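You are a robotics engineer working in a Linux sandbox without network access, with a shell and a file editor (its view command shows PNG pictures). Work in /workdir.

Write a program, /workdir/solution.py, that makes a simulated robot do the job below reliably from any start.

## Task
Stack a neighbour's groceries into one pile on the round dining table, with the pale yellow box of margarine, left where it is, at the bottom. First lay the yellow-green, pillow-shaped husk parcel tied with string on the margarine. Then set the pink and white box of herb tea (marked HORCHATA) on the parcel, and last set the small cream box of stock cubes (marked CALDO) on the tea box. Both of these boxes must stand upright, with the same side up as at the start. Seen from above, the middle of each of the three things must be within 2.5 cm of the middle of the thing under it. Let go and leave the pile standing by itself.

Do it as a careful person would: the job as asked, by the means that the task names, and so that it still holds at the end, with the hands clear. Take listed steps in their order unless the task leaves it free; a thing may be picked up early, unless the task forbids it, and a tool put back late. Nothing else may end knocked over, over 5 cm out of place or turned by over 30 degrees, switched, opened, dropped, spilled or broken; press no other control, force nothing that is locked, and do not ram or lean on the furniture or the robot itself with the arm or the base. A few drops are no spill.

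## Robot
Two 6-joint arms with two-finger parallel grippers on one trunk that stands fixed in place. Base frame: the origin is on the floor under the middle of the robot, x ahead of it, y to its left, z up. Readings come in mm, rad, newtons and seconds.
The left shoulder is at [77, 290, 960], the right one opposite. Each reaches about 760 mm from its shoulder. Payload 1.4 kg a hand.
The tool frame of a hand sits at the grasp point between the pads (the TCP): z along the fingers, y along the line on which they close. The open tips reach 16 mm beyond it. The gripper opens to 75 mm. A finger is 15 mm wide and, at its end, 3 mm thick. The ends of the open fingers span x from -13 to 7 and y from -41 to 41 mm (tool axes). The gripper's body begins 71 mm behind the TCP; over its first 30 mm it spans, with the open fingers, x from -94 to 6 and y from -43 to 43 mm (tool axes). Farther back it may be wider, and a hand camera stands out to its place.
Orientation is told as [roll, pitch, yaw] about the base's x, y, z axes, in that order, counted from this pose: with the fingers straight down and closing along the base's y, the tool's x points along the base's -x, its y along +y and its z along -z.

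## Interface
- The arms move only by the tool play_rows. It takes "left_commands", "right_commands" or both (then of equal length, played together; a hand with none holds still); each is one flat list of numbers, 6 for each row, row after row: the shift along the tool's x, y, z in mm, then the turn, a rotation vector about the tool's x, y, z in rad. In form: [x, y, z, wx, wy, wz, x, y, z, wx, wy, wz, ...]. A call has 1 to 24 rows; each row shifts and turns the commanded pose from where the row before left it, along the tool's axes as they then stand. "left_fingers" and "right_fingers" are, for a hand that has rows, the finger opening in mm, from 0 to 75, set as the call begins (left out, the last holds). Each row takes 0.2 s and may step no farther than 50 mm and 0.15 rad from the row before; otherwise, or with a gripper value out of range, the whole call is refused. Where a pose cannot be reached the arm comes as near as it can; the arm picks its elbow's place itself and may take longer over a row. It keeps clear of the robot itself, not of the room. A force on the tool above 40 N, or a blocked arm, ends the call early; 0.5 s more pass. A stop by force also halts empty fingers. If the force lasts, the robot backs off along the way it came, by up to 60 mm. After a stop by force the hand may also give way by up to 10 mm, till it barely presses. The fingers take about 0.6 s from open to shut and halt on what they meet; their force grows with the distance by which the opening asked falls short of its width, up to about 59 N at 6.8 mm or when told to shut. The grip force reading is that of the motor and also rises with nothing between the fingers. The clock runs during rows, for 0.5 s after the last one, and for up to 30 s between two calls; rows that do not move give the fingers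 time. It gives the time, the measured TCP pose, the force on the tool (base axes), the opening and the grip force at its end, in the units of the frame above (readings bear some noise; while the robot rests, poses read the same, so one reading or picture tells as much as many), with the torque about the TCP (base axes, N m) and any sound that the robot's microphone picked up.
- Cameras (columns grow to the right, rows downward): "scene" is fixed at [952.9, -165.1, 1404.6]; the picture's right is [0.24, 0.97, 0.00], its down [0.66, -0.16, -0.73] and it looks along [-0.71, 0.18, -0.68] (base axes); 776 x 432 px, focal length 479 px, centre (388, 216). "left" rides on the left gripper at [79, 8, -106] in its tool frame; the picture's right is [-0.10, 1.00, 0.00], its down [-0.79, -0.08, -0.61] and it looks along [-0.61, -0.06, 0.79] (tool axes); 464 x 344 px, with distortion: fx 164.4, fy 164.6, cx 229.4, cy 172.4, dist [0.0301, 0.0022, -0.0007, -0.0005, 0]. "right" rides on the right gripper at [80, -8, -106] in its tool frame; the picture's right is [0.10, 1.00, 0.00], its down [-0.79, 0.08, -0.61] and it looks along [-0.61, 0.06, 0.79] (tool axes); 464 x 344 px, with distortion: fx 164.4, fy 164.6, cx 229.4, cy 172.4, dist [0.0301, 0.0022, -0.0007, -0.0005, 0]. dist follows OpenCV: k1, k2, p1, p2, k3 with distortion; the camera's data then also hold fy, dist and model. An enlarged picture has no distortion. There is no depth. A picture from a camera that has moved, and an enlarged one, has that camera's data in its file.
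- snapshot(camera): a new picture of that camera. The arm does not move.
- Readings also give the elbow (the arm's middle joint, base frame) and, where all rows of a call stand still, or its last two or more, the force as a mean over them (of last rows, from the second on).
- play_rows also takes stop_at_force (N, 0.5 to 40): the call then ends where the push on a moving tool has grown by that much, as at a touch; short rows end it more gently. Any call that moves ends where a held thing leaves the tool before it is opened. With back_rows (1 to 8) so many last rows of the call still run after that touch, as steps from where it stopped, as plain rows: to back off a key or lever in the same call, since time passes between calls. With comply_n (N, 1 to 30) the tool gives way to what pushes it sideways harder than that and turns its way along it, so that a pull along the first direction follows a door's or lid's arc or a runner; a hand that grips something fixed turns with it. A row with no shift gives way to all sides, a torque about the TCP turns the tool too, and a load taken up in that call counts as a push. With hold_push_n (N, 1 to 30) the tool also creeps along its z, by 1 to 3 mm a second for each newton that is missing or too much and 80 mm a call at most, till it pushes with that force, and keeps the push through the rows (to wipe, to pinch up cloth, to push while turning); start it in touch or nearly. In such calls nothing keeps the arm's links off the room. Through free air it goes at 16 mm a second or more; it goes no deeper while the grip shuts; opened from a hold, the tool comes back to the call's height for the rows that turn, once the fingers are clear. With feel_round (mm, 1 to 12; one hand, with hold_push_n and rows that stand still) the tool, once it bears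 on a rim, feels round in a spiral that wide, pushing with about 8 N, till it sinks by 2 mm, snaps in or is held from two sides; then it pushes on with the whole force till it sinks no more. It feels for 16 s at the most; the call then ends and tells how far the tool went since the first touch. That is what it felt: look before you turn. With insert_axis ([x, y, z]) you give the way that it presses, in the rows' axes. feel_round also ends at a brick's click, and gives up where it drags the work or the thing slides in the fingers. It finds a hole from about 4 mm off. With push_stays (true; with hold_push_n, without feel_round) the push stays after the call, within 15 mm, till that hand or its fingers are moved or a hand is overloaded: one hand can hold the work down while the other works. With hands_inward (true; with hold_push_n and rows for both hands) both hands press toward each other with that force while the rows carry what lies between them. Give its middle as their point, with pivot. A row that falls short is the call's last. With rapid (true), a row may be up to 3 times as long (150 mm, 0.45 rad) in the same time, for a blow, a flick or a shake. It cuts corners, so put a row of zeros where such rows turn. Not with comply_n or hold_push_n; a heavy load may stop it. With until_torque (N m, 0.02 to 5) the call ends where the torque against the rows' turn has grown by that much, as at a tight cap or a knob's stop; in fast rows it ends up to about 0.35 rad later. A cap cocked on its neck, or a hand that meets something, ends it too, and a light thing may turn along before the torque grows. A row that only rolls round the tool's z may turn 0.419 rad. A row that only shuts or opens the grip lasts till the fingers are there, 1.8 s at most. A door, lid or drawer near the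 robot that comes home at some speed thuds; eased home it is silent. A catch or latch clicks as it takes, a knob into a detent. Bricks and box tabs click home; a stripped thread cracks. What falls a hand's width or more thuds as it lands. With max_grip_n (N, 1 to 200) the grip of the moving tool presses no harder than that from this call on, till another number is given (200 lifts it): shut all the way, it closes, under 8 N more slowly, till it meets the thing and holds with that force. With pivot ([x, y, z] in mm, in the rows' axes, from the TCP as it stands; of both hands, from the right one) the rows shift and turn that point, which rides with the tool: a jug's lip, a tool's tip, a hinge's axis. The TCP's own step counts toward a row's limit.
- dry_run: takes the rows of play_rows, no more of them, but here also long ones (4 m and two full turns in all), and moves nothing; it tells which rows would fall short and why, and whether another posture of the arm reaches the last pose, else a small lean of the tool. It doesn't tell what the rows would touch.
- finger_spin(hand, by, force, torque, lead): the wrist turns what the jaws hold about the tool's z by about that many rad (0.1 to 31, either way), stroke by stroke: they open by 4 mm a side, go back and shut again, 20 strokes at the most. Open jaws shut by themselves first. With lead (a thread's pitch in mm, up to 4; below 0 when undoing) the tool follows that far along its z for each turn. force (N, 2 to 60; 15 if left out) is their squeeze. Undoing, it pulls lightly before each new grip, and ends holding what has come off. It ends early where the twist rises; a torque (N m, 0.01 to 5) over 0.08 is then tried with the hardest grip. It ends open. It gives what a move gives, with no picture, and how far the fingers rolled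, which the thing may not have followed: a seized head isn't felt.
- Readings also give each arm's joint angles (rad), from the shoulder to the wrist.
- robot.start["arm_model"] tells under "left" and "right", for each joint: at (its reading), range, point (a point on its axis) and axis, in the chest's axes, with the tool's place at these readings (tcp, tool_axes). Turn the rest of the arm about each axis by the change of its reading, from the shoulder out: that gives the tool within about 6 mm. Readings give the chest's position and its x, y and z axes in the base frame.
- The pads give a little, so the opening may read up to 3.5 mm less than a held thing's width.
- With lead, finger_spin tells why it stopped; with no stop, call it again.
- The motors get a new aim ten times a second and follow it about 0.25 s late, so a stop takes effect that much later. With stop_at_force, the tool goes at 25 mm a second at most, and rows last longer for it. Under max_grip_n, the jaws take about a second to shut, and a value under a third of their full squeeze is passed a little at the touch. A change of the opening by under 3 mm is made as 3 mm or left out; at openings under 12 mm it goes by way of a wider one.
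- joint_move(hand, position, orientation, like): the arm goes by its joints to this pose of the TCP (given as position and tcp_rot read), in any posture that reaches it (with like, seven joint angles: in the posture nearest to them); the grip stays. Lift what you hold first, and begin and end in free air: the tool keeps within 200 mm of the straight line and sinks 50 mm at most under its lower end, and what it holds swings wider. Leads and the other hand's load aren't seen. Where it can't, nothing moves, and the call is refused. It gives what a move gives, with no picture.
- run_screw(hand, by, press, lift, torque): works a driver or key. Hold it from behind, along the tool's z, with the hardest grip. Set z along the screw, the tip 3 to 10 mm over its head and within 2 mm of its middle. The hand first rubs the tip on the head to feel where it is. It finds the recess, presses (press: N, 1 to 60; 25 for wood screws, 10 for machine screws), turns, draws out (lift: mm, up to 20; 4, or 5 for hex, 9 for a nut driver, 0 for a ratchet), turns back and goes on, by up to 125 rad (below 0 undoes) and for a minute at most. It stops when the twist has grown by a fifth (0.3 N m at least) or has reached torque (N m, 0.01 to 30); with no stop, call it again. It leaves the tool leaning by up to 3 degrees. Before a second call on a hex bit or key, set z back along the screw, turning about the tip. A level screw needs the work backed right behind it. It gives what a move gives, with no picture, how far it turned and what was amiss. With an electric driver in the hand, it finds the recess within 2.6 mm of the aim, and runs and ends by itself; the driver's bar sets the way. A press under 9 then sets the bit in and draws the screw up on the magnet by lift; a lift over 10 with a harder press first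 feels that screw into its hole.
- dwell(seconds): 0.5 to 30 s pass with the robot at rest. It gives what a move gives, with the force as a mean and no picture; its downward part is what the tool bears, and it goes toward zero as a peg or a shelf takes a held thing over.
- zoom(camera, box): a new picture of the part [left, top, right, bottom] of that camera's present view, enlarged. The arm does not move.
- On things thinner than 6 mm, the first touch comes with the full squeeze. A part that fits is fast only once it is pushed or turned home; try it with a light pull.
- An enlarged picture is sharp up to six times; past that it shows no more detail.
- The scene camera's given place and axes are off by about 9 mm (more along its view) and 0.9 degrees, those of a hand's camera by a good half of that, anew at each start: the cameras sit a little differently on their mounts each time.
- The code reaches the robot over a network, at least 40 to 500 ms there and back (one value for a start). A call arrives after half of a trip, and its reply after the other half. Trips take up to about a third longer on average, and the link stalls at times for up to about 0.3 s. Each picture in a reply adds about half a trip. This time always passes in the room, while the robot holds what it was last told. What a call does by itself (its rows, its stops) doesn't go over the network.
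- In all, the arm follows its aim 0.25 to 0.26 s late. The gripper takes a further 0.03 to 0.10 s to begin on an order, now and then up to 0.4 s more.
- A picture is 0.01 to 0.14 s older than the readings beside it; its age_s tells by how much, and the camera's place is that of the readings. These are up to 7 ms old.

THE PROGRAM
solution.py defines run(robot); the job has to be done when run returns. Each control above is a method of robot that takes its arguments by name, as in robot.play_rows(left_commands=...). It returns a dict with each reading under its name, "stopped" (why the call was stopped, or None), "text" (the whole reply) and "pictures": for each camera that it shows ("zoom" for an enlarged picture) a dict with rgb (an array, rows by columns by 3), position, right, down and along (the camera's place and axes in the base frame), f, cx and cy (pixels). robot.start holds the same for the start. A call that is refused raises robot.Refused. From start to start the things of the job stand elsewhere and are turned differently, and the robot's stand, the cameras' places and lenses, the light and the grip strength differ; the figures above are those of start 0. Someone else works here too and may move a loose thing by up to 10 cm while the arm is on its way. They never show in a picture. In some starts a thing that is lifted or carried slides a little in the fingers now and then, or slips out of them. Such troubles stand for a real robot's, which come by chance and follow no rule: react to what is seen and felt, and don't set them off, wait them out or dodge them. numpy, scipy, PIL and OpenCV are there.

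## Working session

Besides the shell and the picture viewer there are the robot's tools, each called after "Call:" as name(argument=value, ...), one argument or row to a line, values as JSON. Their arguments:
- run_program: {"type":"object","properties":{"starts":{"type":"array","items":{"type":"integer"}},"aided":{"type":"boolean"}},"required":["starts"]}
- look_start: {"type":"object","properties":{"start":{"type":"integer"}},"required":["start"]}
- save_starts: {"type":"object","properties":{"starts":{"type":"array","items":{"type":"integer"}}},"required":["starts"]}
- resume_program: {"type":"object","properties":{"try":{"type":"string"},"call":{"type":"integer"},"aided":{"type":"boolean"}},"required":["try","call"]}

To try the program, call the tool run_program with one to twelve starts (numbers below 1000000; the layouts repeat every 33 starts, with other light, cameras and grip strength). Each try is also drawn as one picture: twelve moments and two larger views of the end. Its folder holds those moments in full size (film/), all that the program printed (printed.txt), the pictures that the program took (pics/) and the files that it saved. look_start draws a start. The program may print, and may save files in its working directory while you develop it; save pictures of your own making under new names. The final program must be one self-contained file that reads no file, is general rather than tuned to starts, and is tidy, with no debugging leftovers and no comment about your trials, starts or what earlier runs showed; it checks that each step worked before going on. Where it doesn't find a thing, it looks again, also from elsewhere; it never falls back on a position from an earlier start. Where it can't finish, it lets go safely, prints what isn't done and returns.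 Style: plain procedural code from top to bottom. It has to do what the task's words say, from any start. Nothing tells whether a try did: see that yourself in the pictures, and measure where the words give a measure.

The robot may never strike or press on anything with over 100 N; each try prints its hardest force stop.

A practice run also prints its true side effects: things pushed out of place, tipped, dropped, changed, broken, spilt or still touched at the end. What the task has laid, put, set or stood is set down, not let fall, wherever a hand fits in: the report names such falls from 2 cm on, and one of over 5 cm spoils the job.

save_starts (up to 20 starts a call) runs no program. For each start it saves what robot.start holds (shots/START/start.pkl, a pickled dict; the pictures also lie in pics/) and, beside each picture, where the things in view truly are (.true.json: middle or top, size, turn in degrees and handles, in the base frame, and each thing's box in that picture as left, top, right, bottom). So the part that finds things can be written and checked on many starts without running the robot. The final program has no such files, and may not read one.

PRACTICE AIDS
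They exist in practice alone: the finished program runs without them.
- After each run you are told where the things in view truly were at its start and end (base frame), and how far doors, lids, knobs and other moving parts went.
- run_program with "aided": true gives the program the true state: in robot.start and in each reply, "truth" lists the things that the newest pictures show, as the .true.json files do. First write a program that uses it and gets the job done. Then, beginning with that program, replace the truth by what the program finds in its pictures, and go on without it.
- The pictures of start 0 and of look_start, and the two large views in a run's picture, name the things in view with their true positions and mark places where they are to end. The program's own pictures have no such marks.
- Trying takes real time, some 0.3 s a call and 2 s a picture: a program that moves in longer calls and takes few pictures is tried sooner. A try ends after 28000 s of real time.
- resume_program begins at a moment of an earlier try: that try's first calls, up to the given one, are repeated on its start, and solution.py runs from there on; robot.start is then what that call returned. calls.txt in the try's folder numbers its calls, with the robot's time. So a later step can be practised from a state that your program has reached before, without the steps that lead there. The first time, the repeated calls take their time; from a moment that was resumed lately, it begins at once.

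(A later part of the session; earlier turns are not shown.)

View /workdir/dev/v.png

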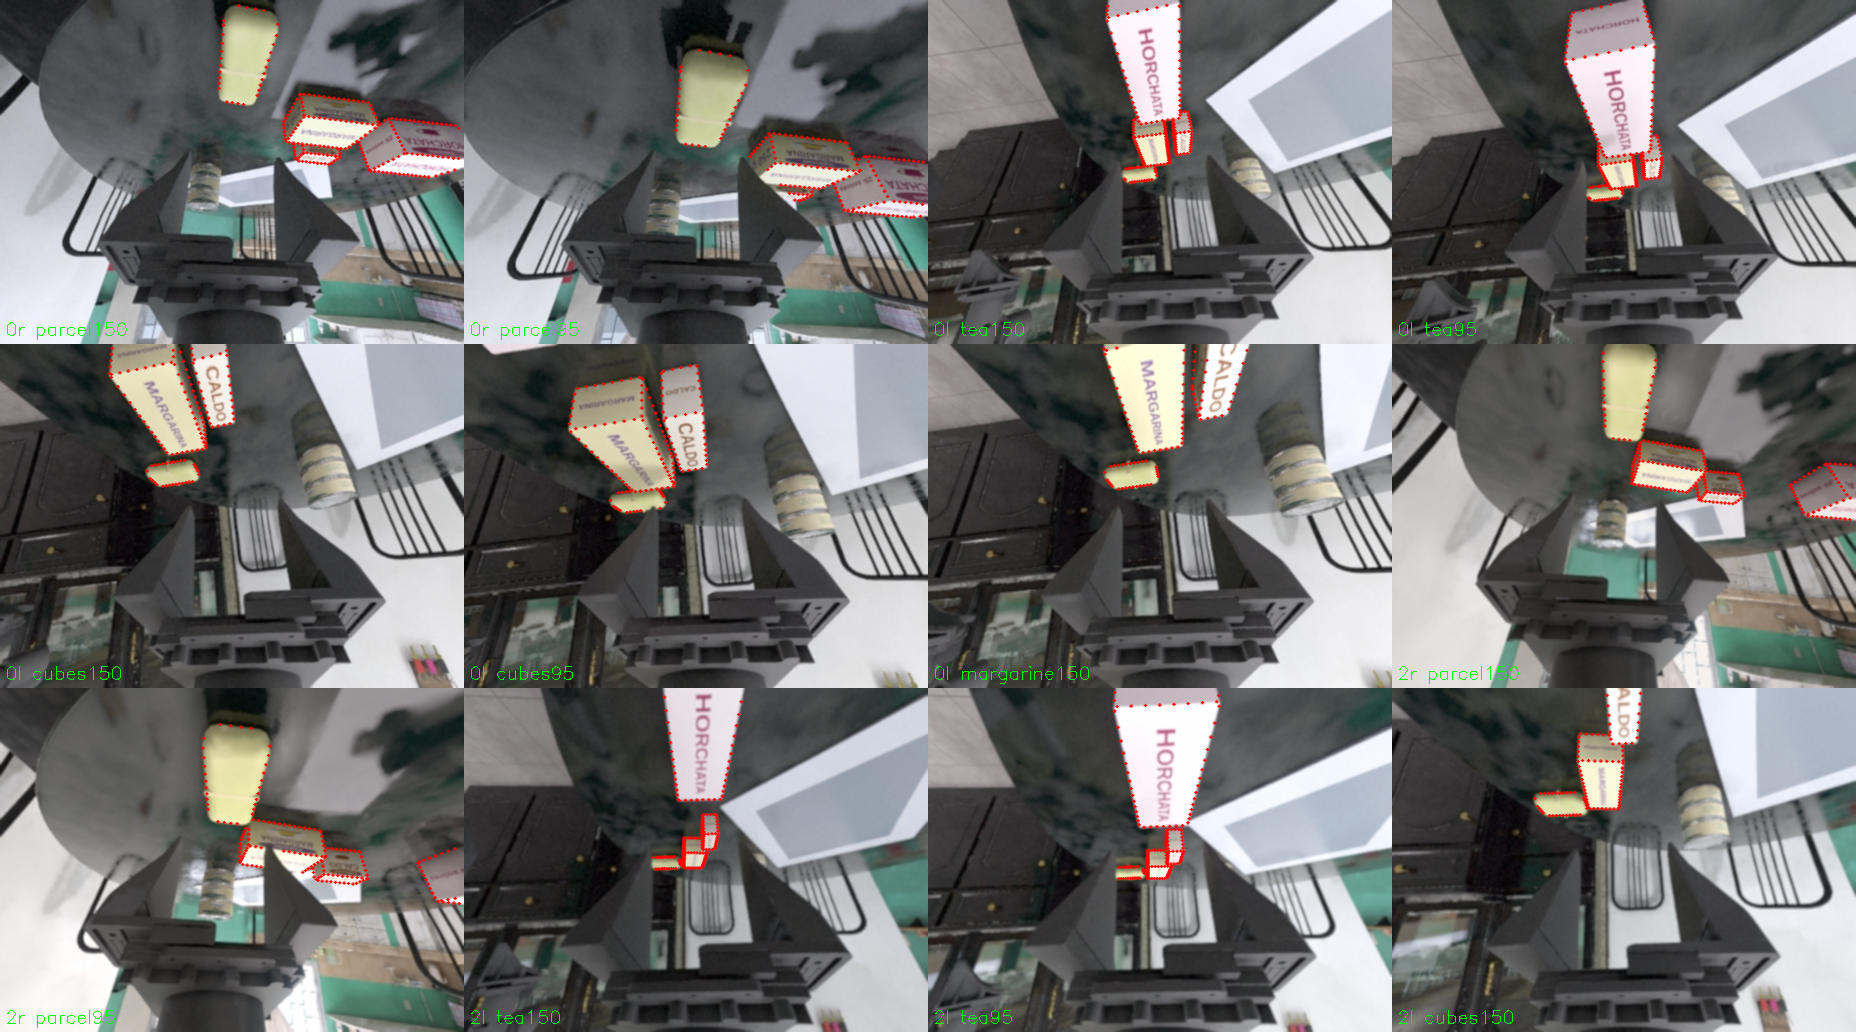

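```bash
cd /workdir; ls -la . src dev; cat src/a_head.py src/b_arm.py
```

```text
.:
total 40
drwxr-xr-x  8 agent agent 4096 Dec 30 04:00 .
drwxr-xr-x 22 root  root  4096 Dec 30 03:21 ..
drwxr-xr-x  3 agent agent 4096 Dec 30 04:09 dev
drwxr-xr-x  2 agent agent 4096 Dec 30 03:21 pics
drwxr-xr-x 16 agent agent 4096 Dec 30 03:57 runs
drwxr-xr-x 34 agent agent 4096 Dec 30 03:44 shots
-rw-r--r--  1 agent agent 2672 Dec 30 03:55 solution.py
drwxr-xr-x  2 agent agent 4096 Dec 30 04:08 src
drwxr-xr-x  3 agent agent 4096 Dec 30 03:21 start0

dev:
total 59404
drwxr-xr-x 3 agent agent     4096 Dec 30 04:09 .
drwxr-xr-x 8 agent agent     4096 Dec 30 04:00 ..
drwxr-xr-x 2 agent agent     4096 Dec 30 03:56 __pycache__
-rw-r--r-- 1 agent agent     1108 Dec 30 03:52 col.py
-rw-r--r-- 1 agent agent     2191 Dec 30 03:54 feas.py
-rw-r--r-- 1 agent agent    90182 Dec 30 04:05 find.pkl
-rw-r--r-- 1 agent agent     1233 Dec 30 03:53 geo.py
-rw-r--r-- 1 agent agent     1112 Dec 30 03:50 grip.py
-rw-r--r-- 1 agent agent 40779160 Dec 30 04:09 hand.pkl
-rw-r--r-- 1 agent agent     3176 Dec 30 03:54 kin.py
-rw-r--r-- 1 agent agent     1481 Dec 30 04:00 lib.py
-rw-r--r-- 1 agent agent      773 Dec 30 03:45 ov.py
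-rw-r--r-- 1 agent agent  3253078 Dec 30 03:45 ov0.png
-rw-r--r-- 1 agent agent  3226756 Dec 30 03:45 ov1.png
-rw-r--r-- 1 agent agent  3364673 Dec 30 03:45 ov2.png
-rw-r--r-- 1 agent agent  3207119 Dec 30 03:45 ov3.png
-rw-r--r-- 1 agent agent  3156523 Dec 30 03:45 ov4.png
-rw-r--r-- 1 agent agent  1024632 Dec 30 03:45 ov5.png
-rw-r--r-- 1 agent agent     1211 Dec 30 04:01 t_find.py
-rw-r--r-- 1 agent agent     2118 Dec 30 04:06 t_fing.py
-rw-r--r-- 1 agent agent     1858 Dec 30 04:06 t_fing2.py
-rw-r--r-- 1 agent agent     1758 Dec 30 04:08 t_hand.py
-rw-r--r-- 1 agent agent      883 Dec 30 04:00 t_parcel.py
-rw-r--r-- 1 agent agent     1143 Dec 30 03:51 tips.py
-rw-r--r-- 1 agent agent  2638776 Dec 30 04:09 v.png
-rw-r--r-- 1 agent agent      495 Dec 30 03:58 v1.py

src:
total 36
drwxr-xr-x 2 agent agent 4096 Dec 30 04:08 .
drwxr-xr-x 8 agent agent 4096 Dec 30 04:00 ..
-rw-r--r-- 1 agent agent 3113 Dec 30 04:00 a_head.py
-rw-r--r-- 1 agent agent 4208 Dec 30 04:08 b_arm.py
-rw-r--r-- 1 agent agent 9425 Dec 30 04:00 c_vision.py
-rw-r--r-- 1 agent agent 3027 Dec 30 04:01 d_find.py
"""Stack the parcel, the tea box and the stock cubes on the margarine.

The things are found by fitting their outlines to the scene camera's pictures. Since the arms'
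readings are off, every grip and every set-down is steered by the hand's own camera.
Poses are 4 x 4 matrices in the base frame; lengths are in mm, angles in degrees unless noted.
"""
import itertools

import cv2
import numpy as np
from scipy.optimize import least_squares
from scipy.spatial import ConvexHull
from scipy.spatial.transform import Rotation

TABLE_Z = 760.0
TABLE_RADIUS = 555.0
SIZE = {"margarine": (110.0, 60.0, 45.0), "parcel": (100.0, 55.0, 28.0),
        "tea": (120.0, 60.0, 70.0), "cubes": (70.0, 30.0, 50.0)}
ROUNDING = {"margarine": 0.0, "parcel": 11.0, "tea": 0.0, "cubes": 0.0}
PILE = ("margarine", "parcel", "tea", "cubes")
HANDS = ("left", "right")
OPEN = 75.0
UP = np.array([0.0, 0.0, 1.0])
FINGERS_DOWN = np.diag([-1.0, 1.0, -1.0])


# ---------------------------------------------------------------- poses and solids

def frame(R=np.eye(3), p=(0.0, 0.0, 0.0)):
    """A pose, or a stack of poses, from rotations and positions."""
    R, p = np.asarray(R, float), np.asarray(p, float)
    T = np.zeros(np.broadcast_shapes(R.shape[:-2], p.shape[:-1]) + (4, 4))
    T[..., :3, :3], T[..., :3, 3], T[..., 3, 3] = R, p, 1.0
    return T


def turn(axes, degrees):
    return Rotation.from_euler(axes, degrees, degrees=True).as_matrix()


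def nudge(step):
    """The pose for a shift and a rotation vector in degrees, six numbers in all."""
    step = np.asarray(step, float)
    return frame(Rotation.from_rotvec(step[..., 3:], degrees=True).as_matrix(), step[..., :3])


def step_of(T):
    return np.r_[T[:3, 3], Rotation.from_matrix(T[:3, :3]).as_rotvec(degrees=True)]


def inv(T):
    return np.linalg.inv(T)


def raised(T, height):
    return frame(p=np.multiply.outer(height, UP)) @ T


def rotate(T, vectors):
    return vectors @ np.swapaxes(T[..., :3, :3], -1, -2)


def place(T, points):
    return rotate(T, points) + T[..., None, :3, 3]


def unit(vectors):
    return vectors / (np.linalg.norm(vectors, axis=-1, keepdims=True) + 1e-9)


def corners(size):
    return np.array(list(itertools.product((-0.5, 0.5), repeat=3))) * size


def box_distance(points, T, size):
    """Signed distance of points from a box."""
    out = np.abs((points - T[:3, 3]) @ T[:3, :3]) - np.array(size) / 2
    return np.linalg.norm(np.maximum(out, 0), axis=-1) + np.minimum(out.max(-1), 0)


def hidden(eye, points, solids):
    """Which points lie behind one of the convex solids, each given by its vertices."""
    result = np.zeros(points.shape[:-1], bool)
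    for vertices in solids:
        planes = np.unique(ConvexHull(vertices).equations.round(5), axis=0)
        outside = planes[:, :3] @ eye + planes[:, 3]
        slope = (points - eye) @ planes[:, :3].T
        crossing = -outside / np.where(slope == 0, 1e-9, slope)
        enter = np.where(slope < 0, crossing, 0).max(-1)
        leave = np.where(slope < 0, 1, crossing).min(-1)
        result |= np.maximum(enter, 0) < np.minimum(leave, 1)
    return result


# ---------------------------------------------------------------- the arm and the hand

# The edge of an open finger as its camera sees it, from the inner base round the tip (tool axes).
FINGER_EDGE = np.array([[-41.2, 37.5, -36.2], [-16.6, 37.5, 0.8], [-4.1, 37.5, 14.2], [6.4, 37.3, 13.5],
                        [7.4, 39.6, 13.0], [8.2, 43.8, -15.0], [8.5, 51.2, -33.1], [9.7, 58.2, -53.5]])


def read_pose(reply, hand):
    return frame(turn("xyz", np.degrees(reply[hand + "_tcp_rot"])) @ FINGERS_DOWN, reply[hand + "_position"])


def arm_geometry(start, hand):
    """Link lengths and angle limits of an arm, from the robot's own model."""
    model = start["arm_model"][hand]
    point, axis = np.array(model["point"]) + start["chest position"], np.array(model["axis"])
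    tool = frame(np.array(model["tool_axes"]).T, np.add(model["tcp"], start["chest position"]))
    wrist = point[6] + axis[6] * ((point[5] - point[6]) @ axis[6])
    arm = {"base": np.r_[point[0, :2], point[1, 2]], "offset": np.linalg.norm((point[1] - point[0])[:2]),
           "upper": np.linalg.norm(point[3] - point[1]), "fore": np.linalg.norm(point[4] - point[3]),
           "neck": np.linalg.norm(wrist - point[4]), "wrist": place(inv(tool), wrist[None])}
    angles = posture(arm, tool)[0]
    side = np.array([-np.sin(angles[0]), np.cos(angles[0]), 0])
    joints = [0, 1, 3, 4, 5, 6]
    sense = np.sign((axis[joints] * [UP, side, side, side, np.cross(tool[:3, 2], side), tool[:3, 2]]).sum(1))
    travel = np.array(model["range"])[joints] - np.array(model["at"])[joints, None]
    arm["limits"] = np.sort(angles[:, None] + sense[:, None] * travel, axis=1)
    return arm


def posture(arm, tool):
    """Joint angles (rad), the reach to spare, and shoulder, elbow, neck and wrist for tool poses."""
    wrist = place(tool, arm["wrist"])[..., 0, :]
    offset, fingers = wrist - arm["base"], tool[..., :3, 2]
    swing = np.arctan2(offset[..., 1], offset[..., 0])
    out = np.stack([np.cos(swing), np.sin(swing), 0 * swing], -1)

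    def direction(from_vertical):
        return out * np.sin(from_vertical)[..., None] + UP * np.cos(from_vertical)[..., None]

    lean = np.arcsin(np.clip((fingers * np.cross(UP, out)).sum(-1), -1, 1))
    pitch = np.arctan2((fingers * out).sum(-1), fingers[..., 2]) % (2 * np.pi)
    shoulder, neck = arm["base"] + arm["offset"] * out, wrist - arm["neck"] * direction(pitch)
    span, upper, fore = np.linalg.norm(neck - shoulder, axis=-1), arm["upper"], arm["fore"]
    bend = np.arccos(np.clip((span ** 2 - upper ** 2 - fore ** 2) / (2 * upper * fore), -1, 1))
    rise = (np.arctan2(((neck - shoulder) * out).sum(-1), (neck - shoulder)[..., 2])
            - np.arctan2(fore * np.sin(bend), upper + fore * np.cos(bend)))
    hinge = direction(pitch + np.pi / 2)
    roll = np.arctan2(-(tool[..., :3, 1] * hinge).sum(-1), (tool[..., :3, 0] * hinge).sum(-1))
    return (np.stack([swing, rise, bend, pitch - rise - bend, lean, roll], -1), upper + fore - span,
            np.stack([shoulder, shoulder + upper * direction(rise), neck, wrist], -2))


def reach_margin(arm, tool):
    """How far tool poses are from the arm's limits, in mm; negative when out of reach."""
    angles, spare, _ = posture(arm, tool)
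    room = np.minimum(angles - arm["limits"][:, 0], arm["limits"][:, 1] - angles).min(-1)
    return np.minimum(spare, 150 * room)


def hand_solids(tool, opening):
    """The two fingers and the gripper's body as convex solids."""
    finger = np.array([[-7, -1, 16], [9, -1, 16], [-7, 5, 16], [9, 5, 16], [-22, -1, 0],
                       [-70, -1, -65], [11, -1, -65], [-70, 26, -65], [11, 26, -65]]) + [0, opening / 2, 0]
    body = corners((108, 2 * max(46, opening / 2 + 26), 150)) + [-42, 0, -135]
    return [place(tool, part) for part in (finger, finger * [1, -1, 1], body)]


def arm_solids(arm, tool, opening):
    joints = posture(arm, tool)[2]
    ball = unit(np.array([v for v in itertools.product((-1, 0, 1), repeat=3) if any(v)]))
    links = [np.r_[a + radius * ball, b + radius * ball] for a, b, radius in zip(joints, joints[1:], (45, 48, 62))]
    return links + hand_solids(tool, opening) + [place(tool, corners((120, 36, 44)) + [48, 0, -120])]
```

```bash
cd /workdir; cat src/c_vision.py src/d_find.py; cat dev/lib.py
```

```text
# ---------------------------------------------------------------- pictures

def make_view(picture, pose=None):
    """A picture with its camera's pose and its edge directions at three degrees of blur."""
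    if pose is None:
        pose = frame(np.column_stack([picture[a] for a in ("right", "down", "along")]), picture["position"])
    rgb = cv2.GaussianBlur(np.asarray(picture["rgb"], np.float32), (0, 0), 0.8)
    logs = np.log(rgb + 25)
    gx, gy = (cv2.Sobel(logs, cv2.CV_32F, *order, scale=1 / 8) for order in ((1, 0), (0, 1)))
    xx, yy, xy = (gx * gx).mean(2), (gy * gy).mean(2), (gx * gy).mean(2)
    field = np.dstack([xx - yy, 2 * xy]) / (xx + yy + 0.03 ** 2)[..., None]
    return {"pose": pose, "rgb": rgb, "lens": picture.get("dist"),
            "focal": np.array([picture["f"], picture.get("fy", picture["f"])]),
            "centre": np.array([picture["cx"], picture["cy"]]) - 0.5,
            "fields": [cv2.GaussianBlur(field, (0, 0), blur) for blur in (0.6, 1.5, 3.0)]}


def pixels(view, points):
    """Picture coordinates of points given in the camera's frame; far outside if behind it."""
    ahead = points[..., 2] > 0.3 * np.hypot(points[..., 0], points[..., 1]) + 1
    x, y = (np.where(ahead, points[..., i] / np.maximum(points[..., 2], 1), 9) for i in (0, 1))
    if view["lens"] is not None:
        k1, k2, p1, p2, k3 = view["lens"]
        r2 = x * x + y * y
        gain = 1 + r2 * (k1 + r2 * (k2 + r2 * k3))
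        x, y = (x * gain + 2 * p1 * x * y + p2 * (r2 + 2 * x * x),
                y * gain + 2 * p2 * x * y + p1 * (r2 + 2 * y * y))
    return np.stack([x, y], -1) * view["focal"] + view["centre"]


def in_picture(view, spots, border=3):
    rows, columns = view["rgb"].shape[:2]
    return ((spots > border) & (spots < np.array([columns, rows]) - 1 - border)).all(-1)


def sample(image, spots):
    rows, columns = image.shape[:2]
    at = np.clip(np.rint(spots), 0, [columns - 1, rows - 1]).astype(int)
    return image[at[..., 1], at[..., 0]]


def edge_match(view, points, tangents, blur):
    """How well the picture shows an edge of the right direction at each point (camera's frame)."""
    spots = pixels(view, points)
    along = unit(pixels(view, points + tangents) - spots)
    field = sample(view["fields"][blur], spots)
    match = field[..., 0] * (along[..., 1] ** 2 - along[..., 0] ** 2) - 2 * field[..., 1] * along.prod(-1)
    return np.where(in_picture(view, spots), match, 0)


def nearest_edges(view, points, tangents, reach):
    """For each point: the strongest edge nearby, its normal and how clear it is."""
    spots = pixels(view, points)
    along = unit(pixels(view, points + tangents) - spots)
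    normal = along[:, ::-1] * [1, -1]
    offsets = np.arange(-reach - 1, reach + 1.1, 0.5)
    profile = 0
    for side in (-1.5, 0, 1.5):
        grid = ((spots + side * along)[:, None] + offsets[:, None] * normal[:, None]).astype(np.float32)
        profile = profile + cv2.remap(view["rgb"], grid, None, cv2.INTER_LINEAR,
                                      borderMode=cv2.BORDER_REPLICATE) / 3
    change = np.linalg.norm(profile[:, 2:] - profile[:, :-2], axis=2) / np.sqrt(3)
    peak = (change[:, 1:-1] >= change[:, :-2]) & (change[:, 1:-1] > change[:, 2:])
    clear = change[:, 1:-1] / (change[:, 1:-1] + 1.5 + 0.04 * profile[:, 2:-2].mean(2))
    merit = peak * clear ** 2 * np.exp(-0.5 * (offsets[2:-2] / reach) ** 2)
    index, best = np.arange(len(spots)), merit.argmax(1)
    before, top, after = (change[index, best + k] for k in range(3))
    shift = offsets[2:-2][best] + np.clip(0.25 * (after - before) / (2 * top - before - after + 1e-6), -0.3, 0.3)
    return spots + shift[:, None] * normal, normal, merit[index, best] * in_picture(view, spots)


# ---------------------------------------------------------------- outlines and their fit

def outline(name, eye, spacing):
    """Points and tangents along a thing's edges, and which of them face an eye in its frame."""
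    radius = ROUNDING[name]
    half = np.array(SIZE[name]) / 2 - radius
    points, tangents, first, second = [], [], [], []
    for axis, a, b in itertools.product(range(3), (-1, 1), (-1, 1)):
        along, one, other = np.roll(np.eye(3), -axis, 0) * [[1], [a], [b]]
        count = max(1, int(round(2 * half[axis] / spacing)))
        for share in (np.arange(count) + 0.5) / count * 2 - 1:
            points.append((share * along + one + other) * half)
            tangents.append(along)
            first.append(one)
            second.append(other)
    points, tangents, first, second = map(np.array, (points, tangents, first, second))
    sight = eye[..., None, :] - points
    faces = [(sight * normal).sum(-1) > radius for normal in (first, second)]
    if radius == 0:
        return np.broadcast_to(points, sight.shape), tangents, faces[0] | faces[1]
    outward = unit(np.cross(tangents, sight))
    outward *= np.sign((outward * (first + second)).sum(-1, keepdims=True))
    return points + radius * outward, tangents, faces[0] ^ faces[1]


def solid(name, pose):
    return place(pose, corners(np.array(SIZE[name]) - 0.4 * ROUNDING[name] + 1.5))


def visible_outline(view, name, pose, solids, spacing=4.0):
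    """The part of a thing's outline that the view can show, and its share of the whole."""
    eye = view["pose"][:3, 3]
    points, tangents, facing = outline(name, place(inv(pose), eye[None])[0], spacing)
    points, tangents = points[facing], tangents[facing]
    keep = in_picture(view, pixels(view, place(inv(view["pose"]) @ pose, points)))
    keep &= ~hidden(eye, place(pose, points), solids)
    return points[keep], tangents[keep], keep.mean() if len(keep) else 0.0


def search_shift(view, points, tangents, pivot, spread, count=4):
    """The few best distinct steps about a pivot that bring an outline onto the picture's edges."""
    rng = np.random.default_rng(0)
    chosen = rng.permutation(len(points))[:140]
    points, tangents = place(inv(pivot), points[chosen]), rotate(inv(pivot), tangents[chosen])
    to_camera, spread = inv(view["pose"]) @ pivot, np.array(spread, float)

    def merit(draws, blur):
        T = (to_camera @ nudge(draws * spread)).astype(np.float32)
        match = edge_match(view, place(T, points.astype(np.float32)), rotate(T, tangents.astype(np.float32)), blur)
        return match.mean(1) - 0.004 / (1 + blur) * (draws ** 2).sum(1)

    def image_of(draws):
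        return pixels(view, place(to_camera @ nudge(draws * spread), points[:30]))

    draws = rng.normal(size=(6000, 6)) * rng.uniform(0.3, 1.3, (6000, 1))
    draws = draws[np.argsort(-merit(draws, 2))[:400]]
    images, seeds = image_of(draws), []
    for i in range(len(draws)):
        if len(seeds) < 12 and all(np.abs(images[i] - images[j]).mean() > 3 for j in seeds):
            seeds.append(i)
    draws = draws[seeds]
    pixels_per_unit = np.abs(image_of(np.eye(6) * 0.1) - image_of(np.zeros((1, 6)))).mean((1, 2)) * 10
    for blur, stride in ((2, 2.5), (2, 1.8), (1, 1.4), (1, 1.0), (1, 0.7), (0, 0.5), (0, 0.35)):
        width = np.minimum(stride / (pixels_per_unit + 1e-6), 0.25 * stride)
        trials = draws[:, None] + rng.normal(size=(len(draws), 100, 6)) * width * (np.arange(100) > 0)[:, None]
        merits = merit(trials.reshape(-1, 6), blur).reshape(len(draws), -1)
        draws = trials[np.arange(len(draws)), merits.argmax(1)]
    return draws[np.argsort(-merits.max(1))[:count]] * spread


def refine(view, bodies, pivot, spread, start):
    """Fit bodies (pose, points, tangents, slack) to the edges, by a common step and one each."""
    sigma = np.concatenate([spread] + [body[3] for body in bodies]).astype(float)
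    free = sigma > 0
    to_camera, from_pivot = inv(view["pose"]), inv(pivot)

    def poses_for(x):
        steps = np.zeros(len(sigma))
        steps[free] = x * sigma[free]
        moves = nudge(steps.reshape(-1, 6))
        return pivot @ moves[0] @ from_pivot, [body[0] @ move for body, move in zip(bodies, moves[1:])]

    def in_camera(x, part=1):
        common, poses = poses_for(x)
        carry = place if part == 1 else rotate
        return np.concatenate([carry(to_camera @ common @ pose, body[part]) for body, pose in zip(bodies, poses)])

    x = np.r_[start, np.zeros(6 * len(bodies))][free] / sigma[free]
    for reach in (4.0, 3.0, 2.0, 1.5):
        spots, normals, weights = nearest_edges(view, in_camera(x), in_camera(x, 2), reach)

        def misfit(x):
            gaps = ((pixels(view, in_camera(x)) - spots) * normals).sum(1) / (0.3 * reach)
            return np.r_[0.3 * reach * np.sign(gaps) * np.sqrt(weights * np.log1p(gaps ** 2)), x]

        x = least_squares(misfit, x, max_nfev=6).x
    match = edge_match(view, in_camera(x), in_camera(x, 2), 0)
    parts = np.split(match, np.cumsum([len(body[1]) for body in bodies])[:-1])
    common, poses = poses_for(x)
    return {"common": common, "poses": poses, "support": [part.mean() for part in parts],
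            "merit": match.mean() - 0.002 * x @ x}


def align(view, bodies, pivot, spread):
    """Search widely, refine the best guesses and return the best fit."""
    points = np.concatenate([place(body[0], body[1]) for body in bodies])
    tangents = np.concatenate([rotate(body[0], body[2]) for body in bodies])
    starts = search_shift(view, points, tangents, pivot, spread)
    return max((refine(view, bodies, pivot, spread, start) for start in starts), key=lambda fit: fit["merit"])


# ---------------------------------------------------------------- finding things anywhere

def tint(view, name, pose, solids):
    """Yellowness, redness and peak brightness of the faces that a view shows of a thing."""
    eye, size = view["pose"][:3, 3], np.array(SIZE[name])
    inside = np.array(list(itertools.product(np.linspace(-0.4, 0.4, 9), repeat=2)))
    points = []
    for axis, side in itertools.product(range(3), (-1, 1)):
        face = place(pose, np.roll(np.c_[np.full(len(inside), side / 2), inside], axis, 1) * size)
        slant = unit(eye - face.mean(0)) @ pose[:3, axis] * side
        if slant > 0.2:
            points.append(face)
    points = np.concatenate(points)
    spots = pixels(view, place(inv(view["pose"]), points))
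    colours = sample(view["rgb"], spots[in_picture(view, spots) & ~hidden(eye, points, solids)])
    if len(colours) < 10:
        return np.zeros(3)
    everything = view["rgb"][::4, ::4].reshape(-1, 3)
    grey = np.median(np.log(everything + 8) - np.log(everything[:, 1:2] + 8), axis=0)
    unclipped = colours[np.argsort(colours.max(1))[:max(10, (colours.max(1) < 250).sum())]]
    red, green, blue = (np.log(unclipped + 8) - grey).mean(0)
    return np.array([green - blue, red - green,
                     np.percentile(colours.mean(1), 90) / np.percentile(everything.mean(1), 99.5)])


def guesses(view, name, rest, floor, area, solids, count=6):
    """The likeliest poses of a thing that lies turned by rest on a level floor within an area."""
    eye, to_camera = view["pose"][:3, 3], inv(view["pose"])
    size = np.abs(rest) @ SIZE[name]
    brightness = cv2.dilate(view["rgb"].max(2), np.ones((3, 3)))
    bright = brightness > 0.5 * np.percentile(brightness, 99.5)
    (x0, y0), (x1, y1) = area
    tops = np.stack(np.meshgrid(np.arange(x0, x1, 4.0), np.arange(y0, y1, 4.0), floor + size[2]), -1).reshape(-1, 3)
    spots = pixels(view, place(to_camera, tops))
    tops = tops[sample(bright, spots) & in_picture(view, spots)]
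    tops = tops[~hidden(eye, tops, solids)]
    face = np.array(list(itertools.product((-0.3, 0.3), (-0.25, 0.25), (0,)))) * size
    poses, merits = [], []
    for yaw in np.arange(0, 180, 7.5):
        R = turn("z", yaw)
        filled = sample(bright, pixels(view, place(to_camera, tops[:, None] + face @ R.T))).mean(1)
        T = frame(R @ rest, tops[filled > 0.7] - size[2] / 2 * UP)
        seen = (to_camera @ T).astype(np.float32)
        points, tangents, facing = outline(name, inv(seen)[:, :3, 3], 18.0)
        used = facing.any(0)
        match = edge_match(view, place(seen, points[:, used]), rotate(seen, tangents[used]), 1)
        poses.append(T)
        merits.append((match * facing[:, used]).sum(1) / facing.sum(1))
    poses, merits, best = np.concatenate(poses), np.concatenate(merits), []
    while len(best) < count and (merits > 0.1).any():
        best.append(poses[merits.argmax()])
        near = np.linalg.norm(poses[:, :2, 3] - best[-1][:2, 3], axis=1) < 25
        merits[near] = 0
    return best

import glob,pickle,json,os,sys,time
_g=globals()
for _f in sorted(glob.glob('/workdir/src/[a-y]_*.py')): exec(compile(open(_f).read(),_f,'exec'),_g)
np.set_printoptions(precision=1,suppress=True,linewidth=200)
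NAMES={'humita in its husk':'parcel','box of margarine':'margarine','box of herb tea':'tea','box of stock cubes':'cubes'}
def truth(L): return {NAMES[t['name']]:frame(turn('z',t['yaw']+90*(NAMES[t['name']]=='parcel')),[*t['centre'][:2],sum(t['foot_top_z'])/2]) for t in L if t['name'] in NAMES}
def load_start(s):
    return pickle.load(open(f'/workdir/shots/{s}/start.pkl','rb')),truth(json.load(open(f'/workdir/shots/{s}/pics/000_scene.true.json'))['things'])
STARTS=sorted(int(x) for x in os.listdir('/workdir/shots'))
DS=[0,2,3,4,9,12,14,22,23,25,27,28]
def load_log(s): return pickle.load(open(f'/workdir/runs/005_start{s}/log.pkl','rb'))
def pic(r): return list(r['pictures'].values())[0]
def canvas(view,k=2): return cv2.resize((255*(view['rgb'][:,:,::-1]/255)**.7).astype(np.uint8),None,fx=k,fy=k,interpolation=cv2.INTER_CUBIC)
def dots(im,view,P,col,k=2):
    for u in pixels(view,place(inv(view['pose']),P)):
        if abs(u).max()<3000: cv2.circle(im,tuple(int(v) for v in ((u+.5)*k-.5)*4),4,col,-1,cv2.LINE_AA,2)
def sheet(ims,n,f='/workdir/dev/v.png'):
    ims=list(ims)
    while len(ims)%n: ims.append(ims[0]*0)
    cv2.imwrite(f,np.vstack([np.hstack(ims[i:i+n]) for i in range(0,len(ims),n)]))
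def yaw_of(T): return np.degrees(np.arctan2(T[1,0],T[0,0]))
```

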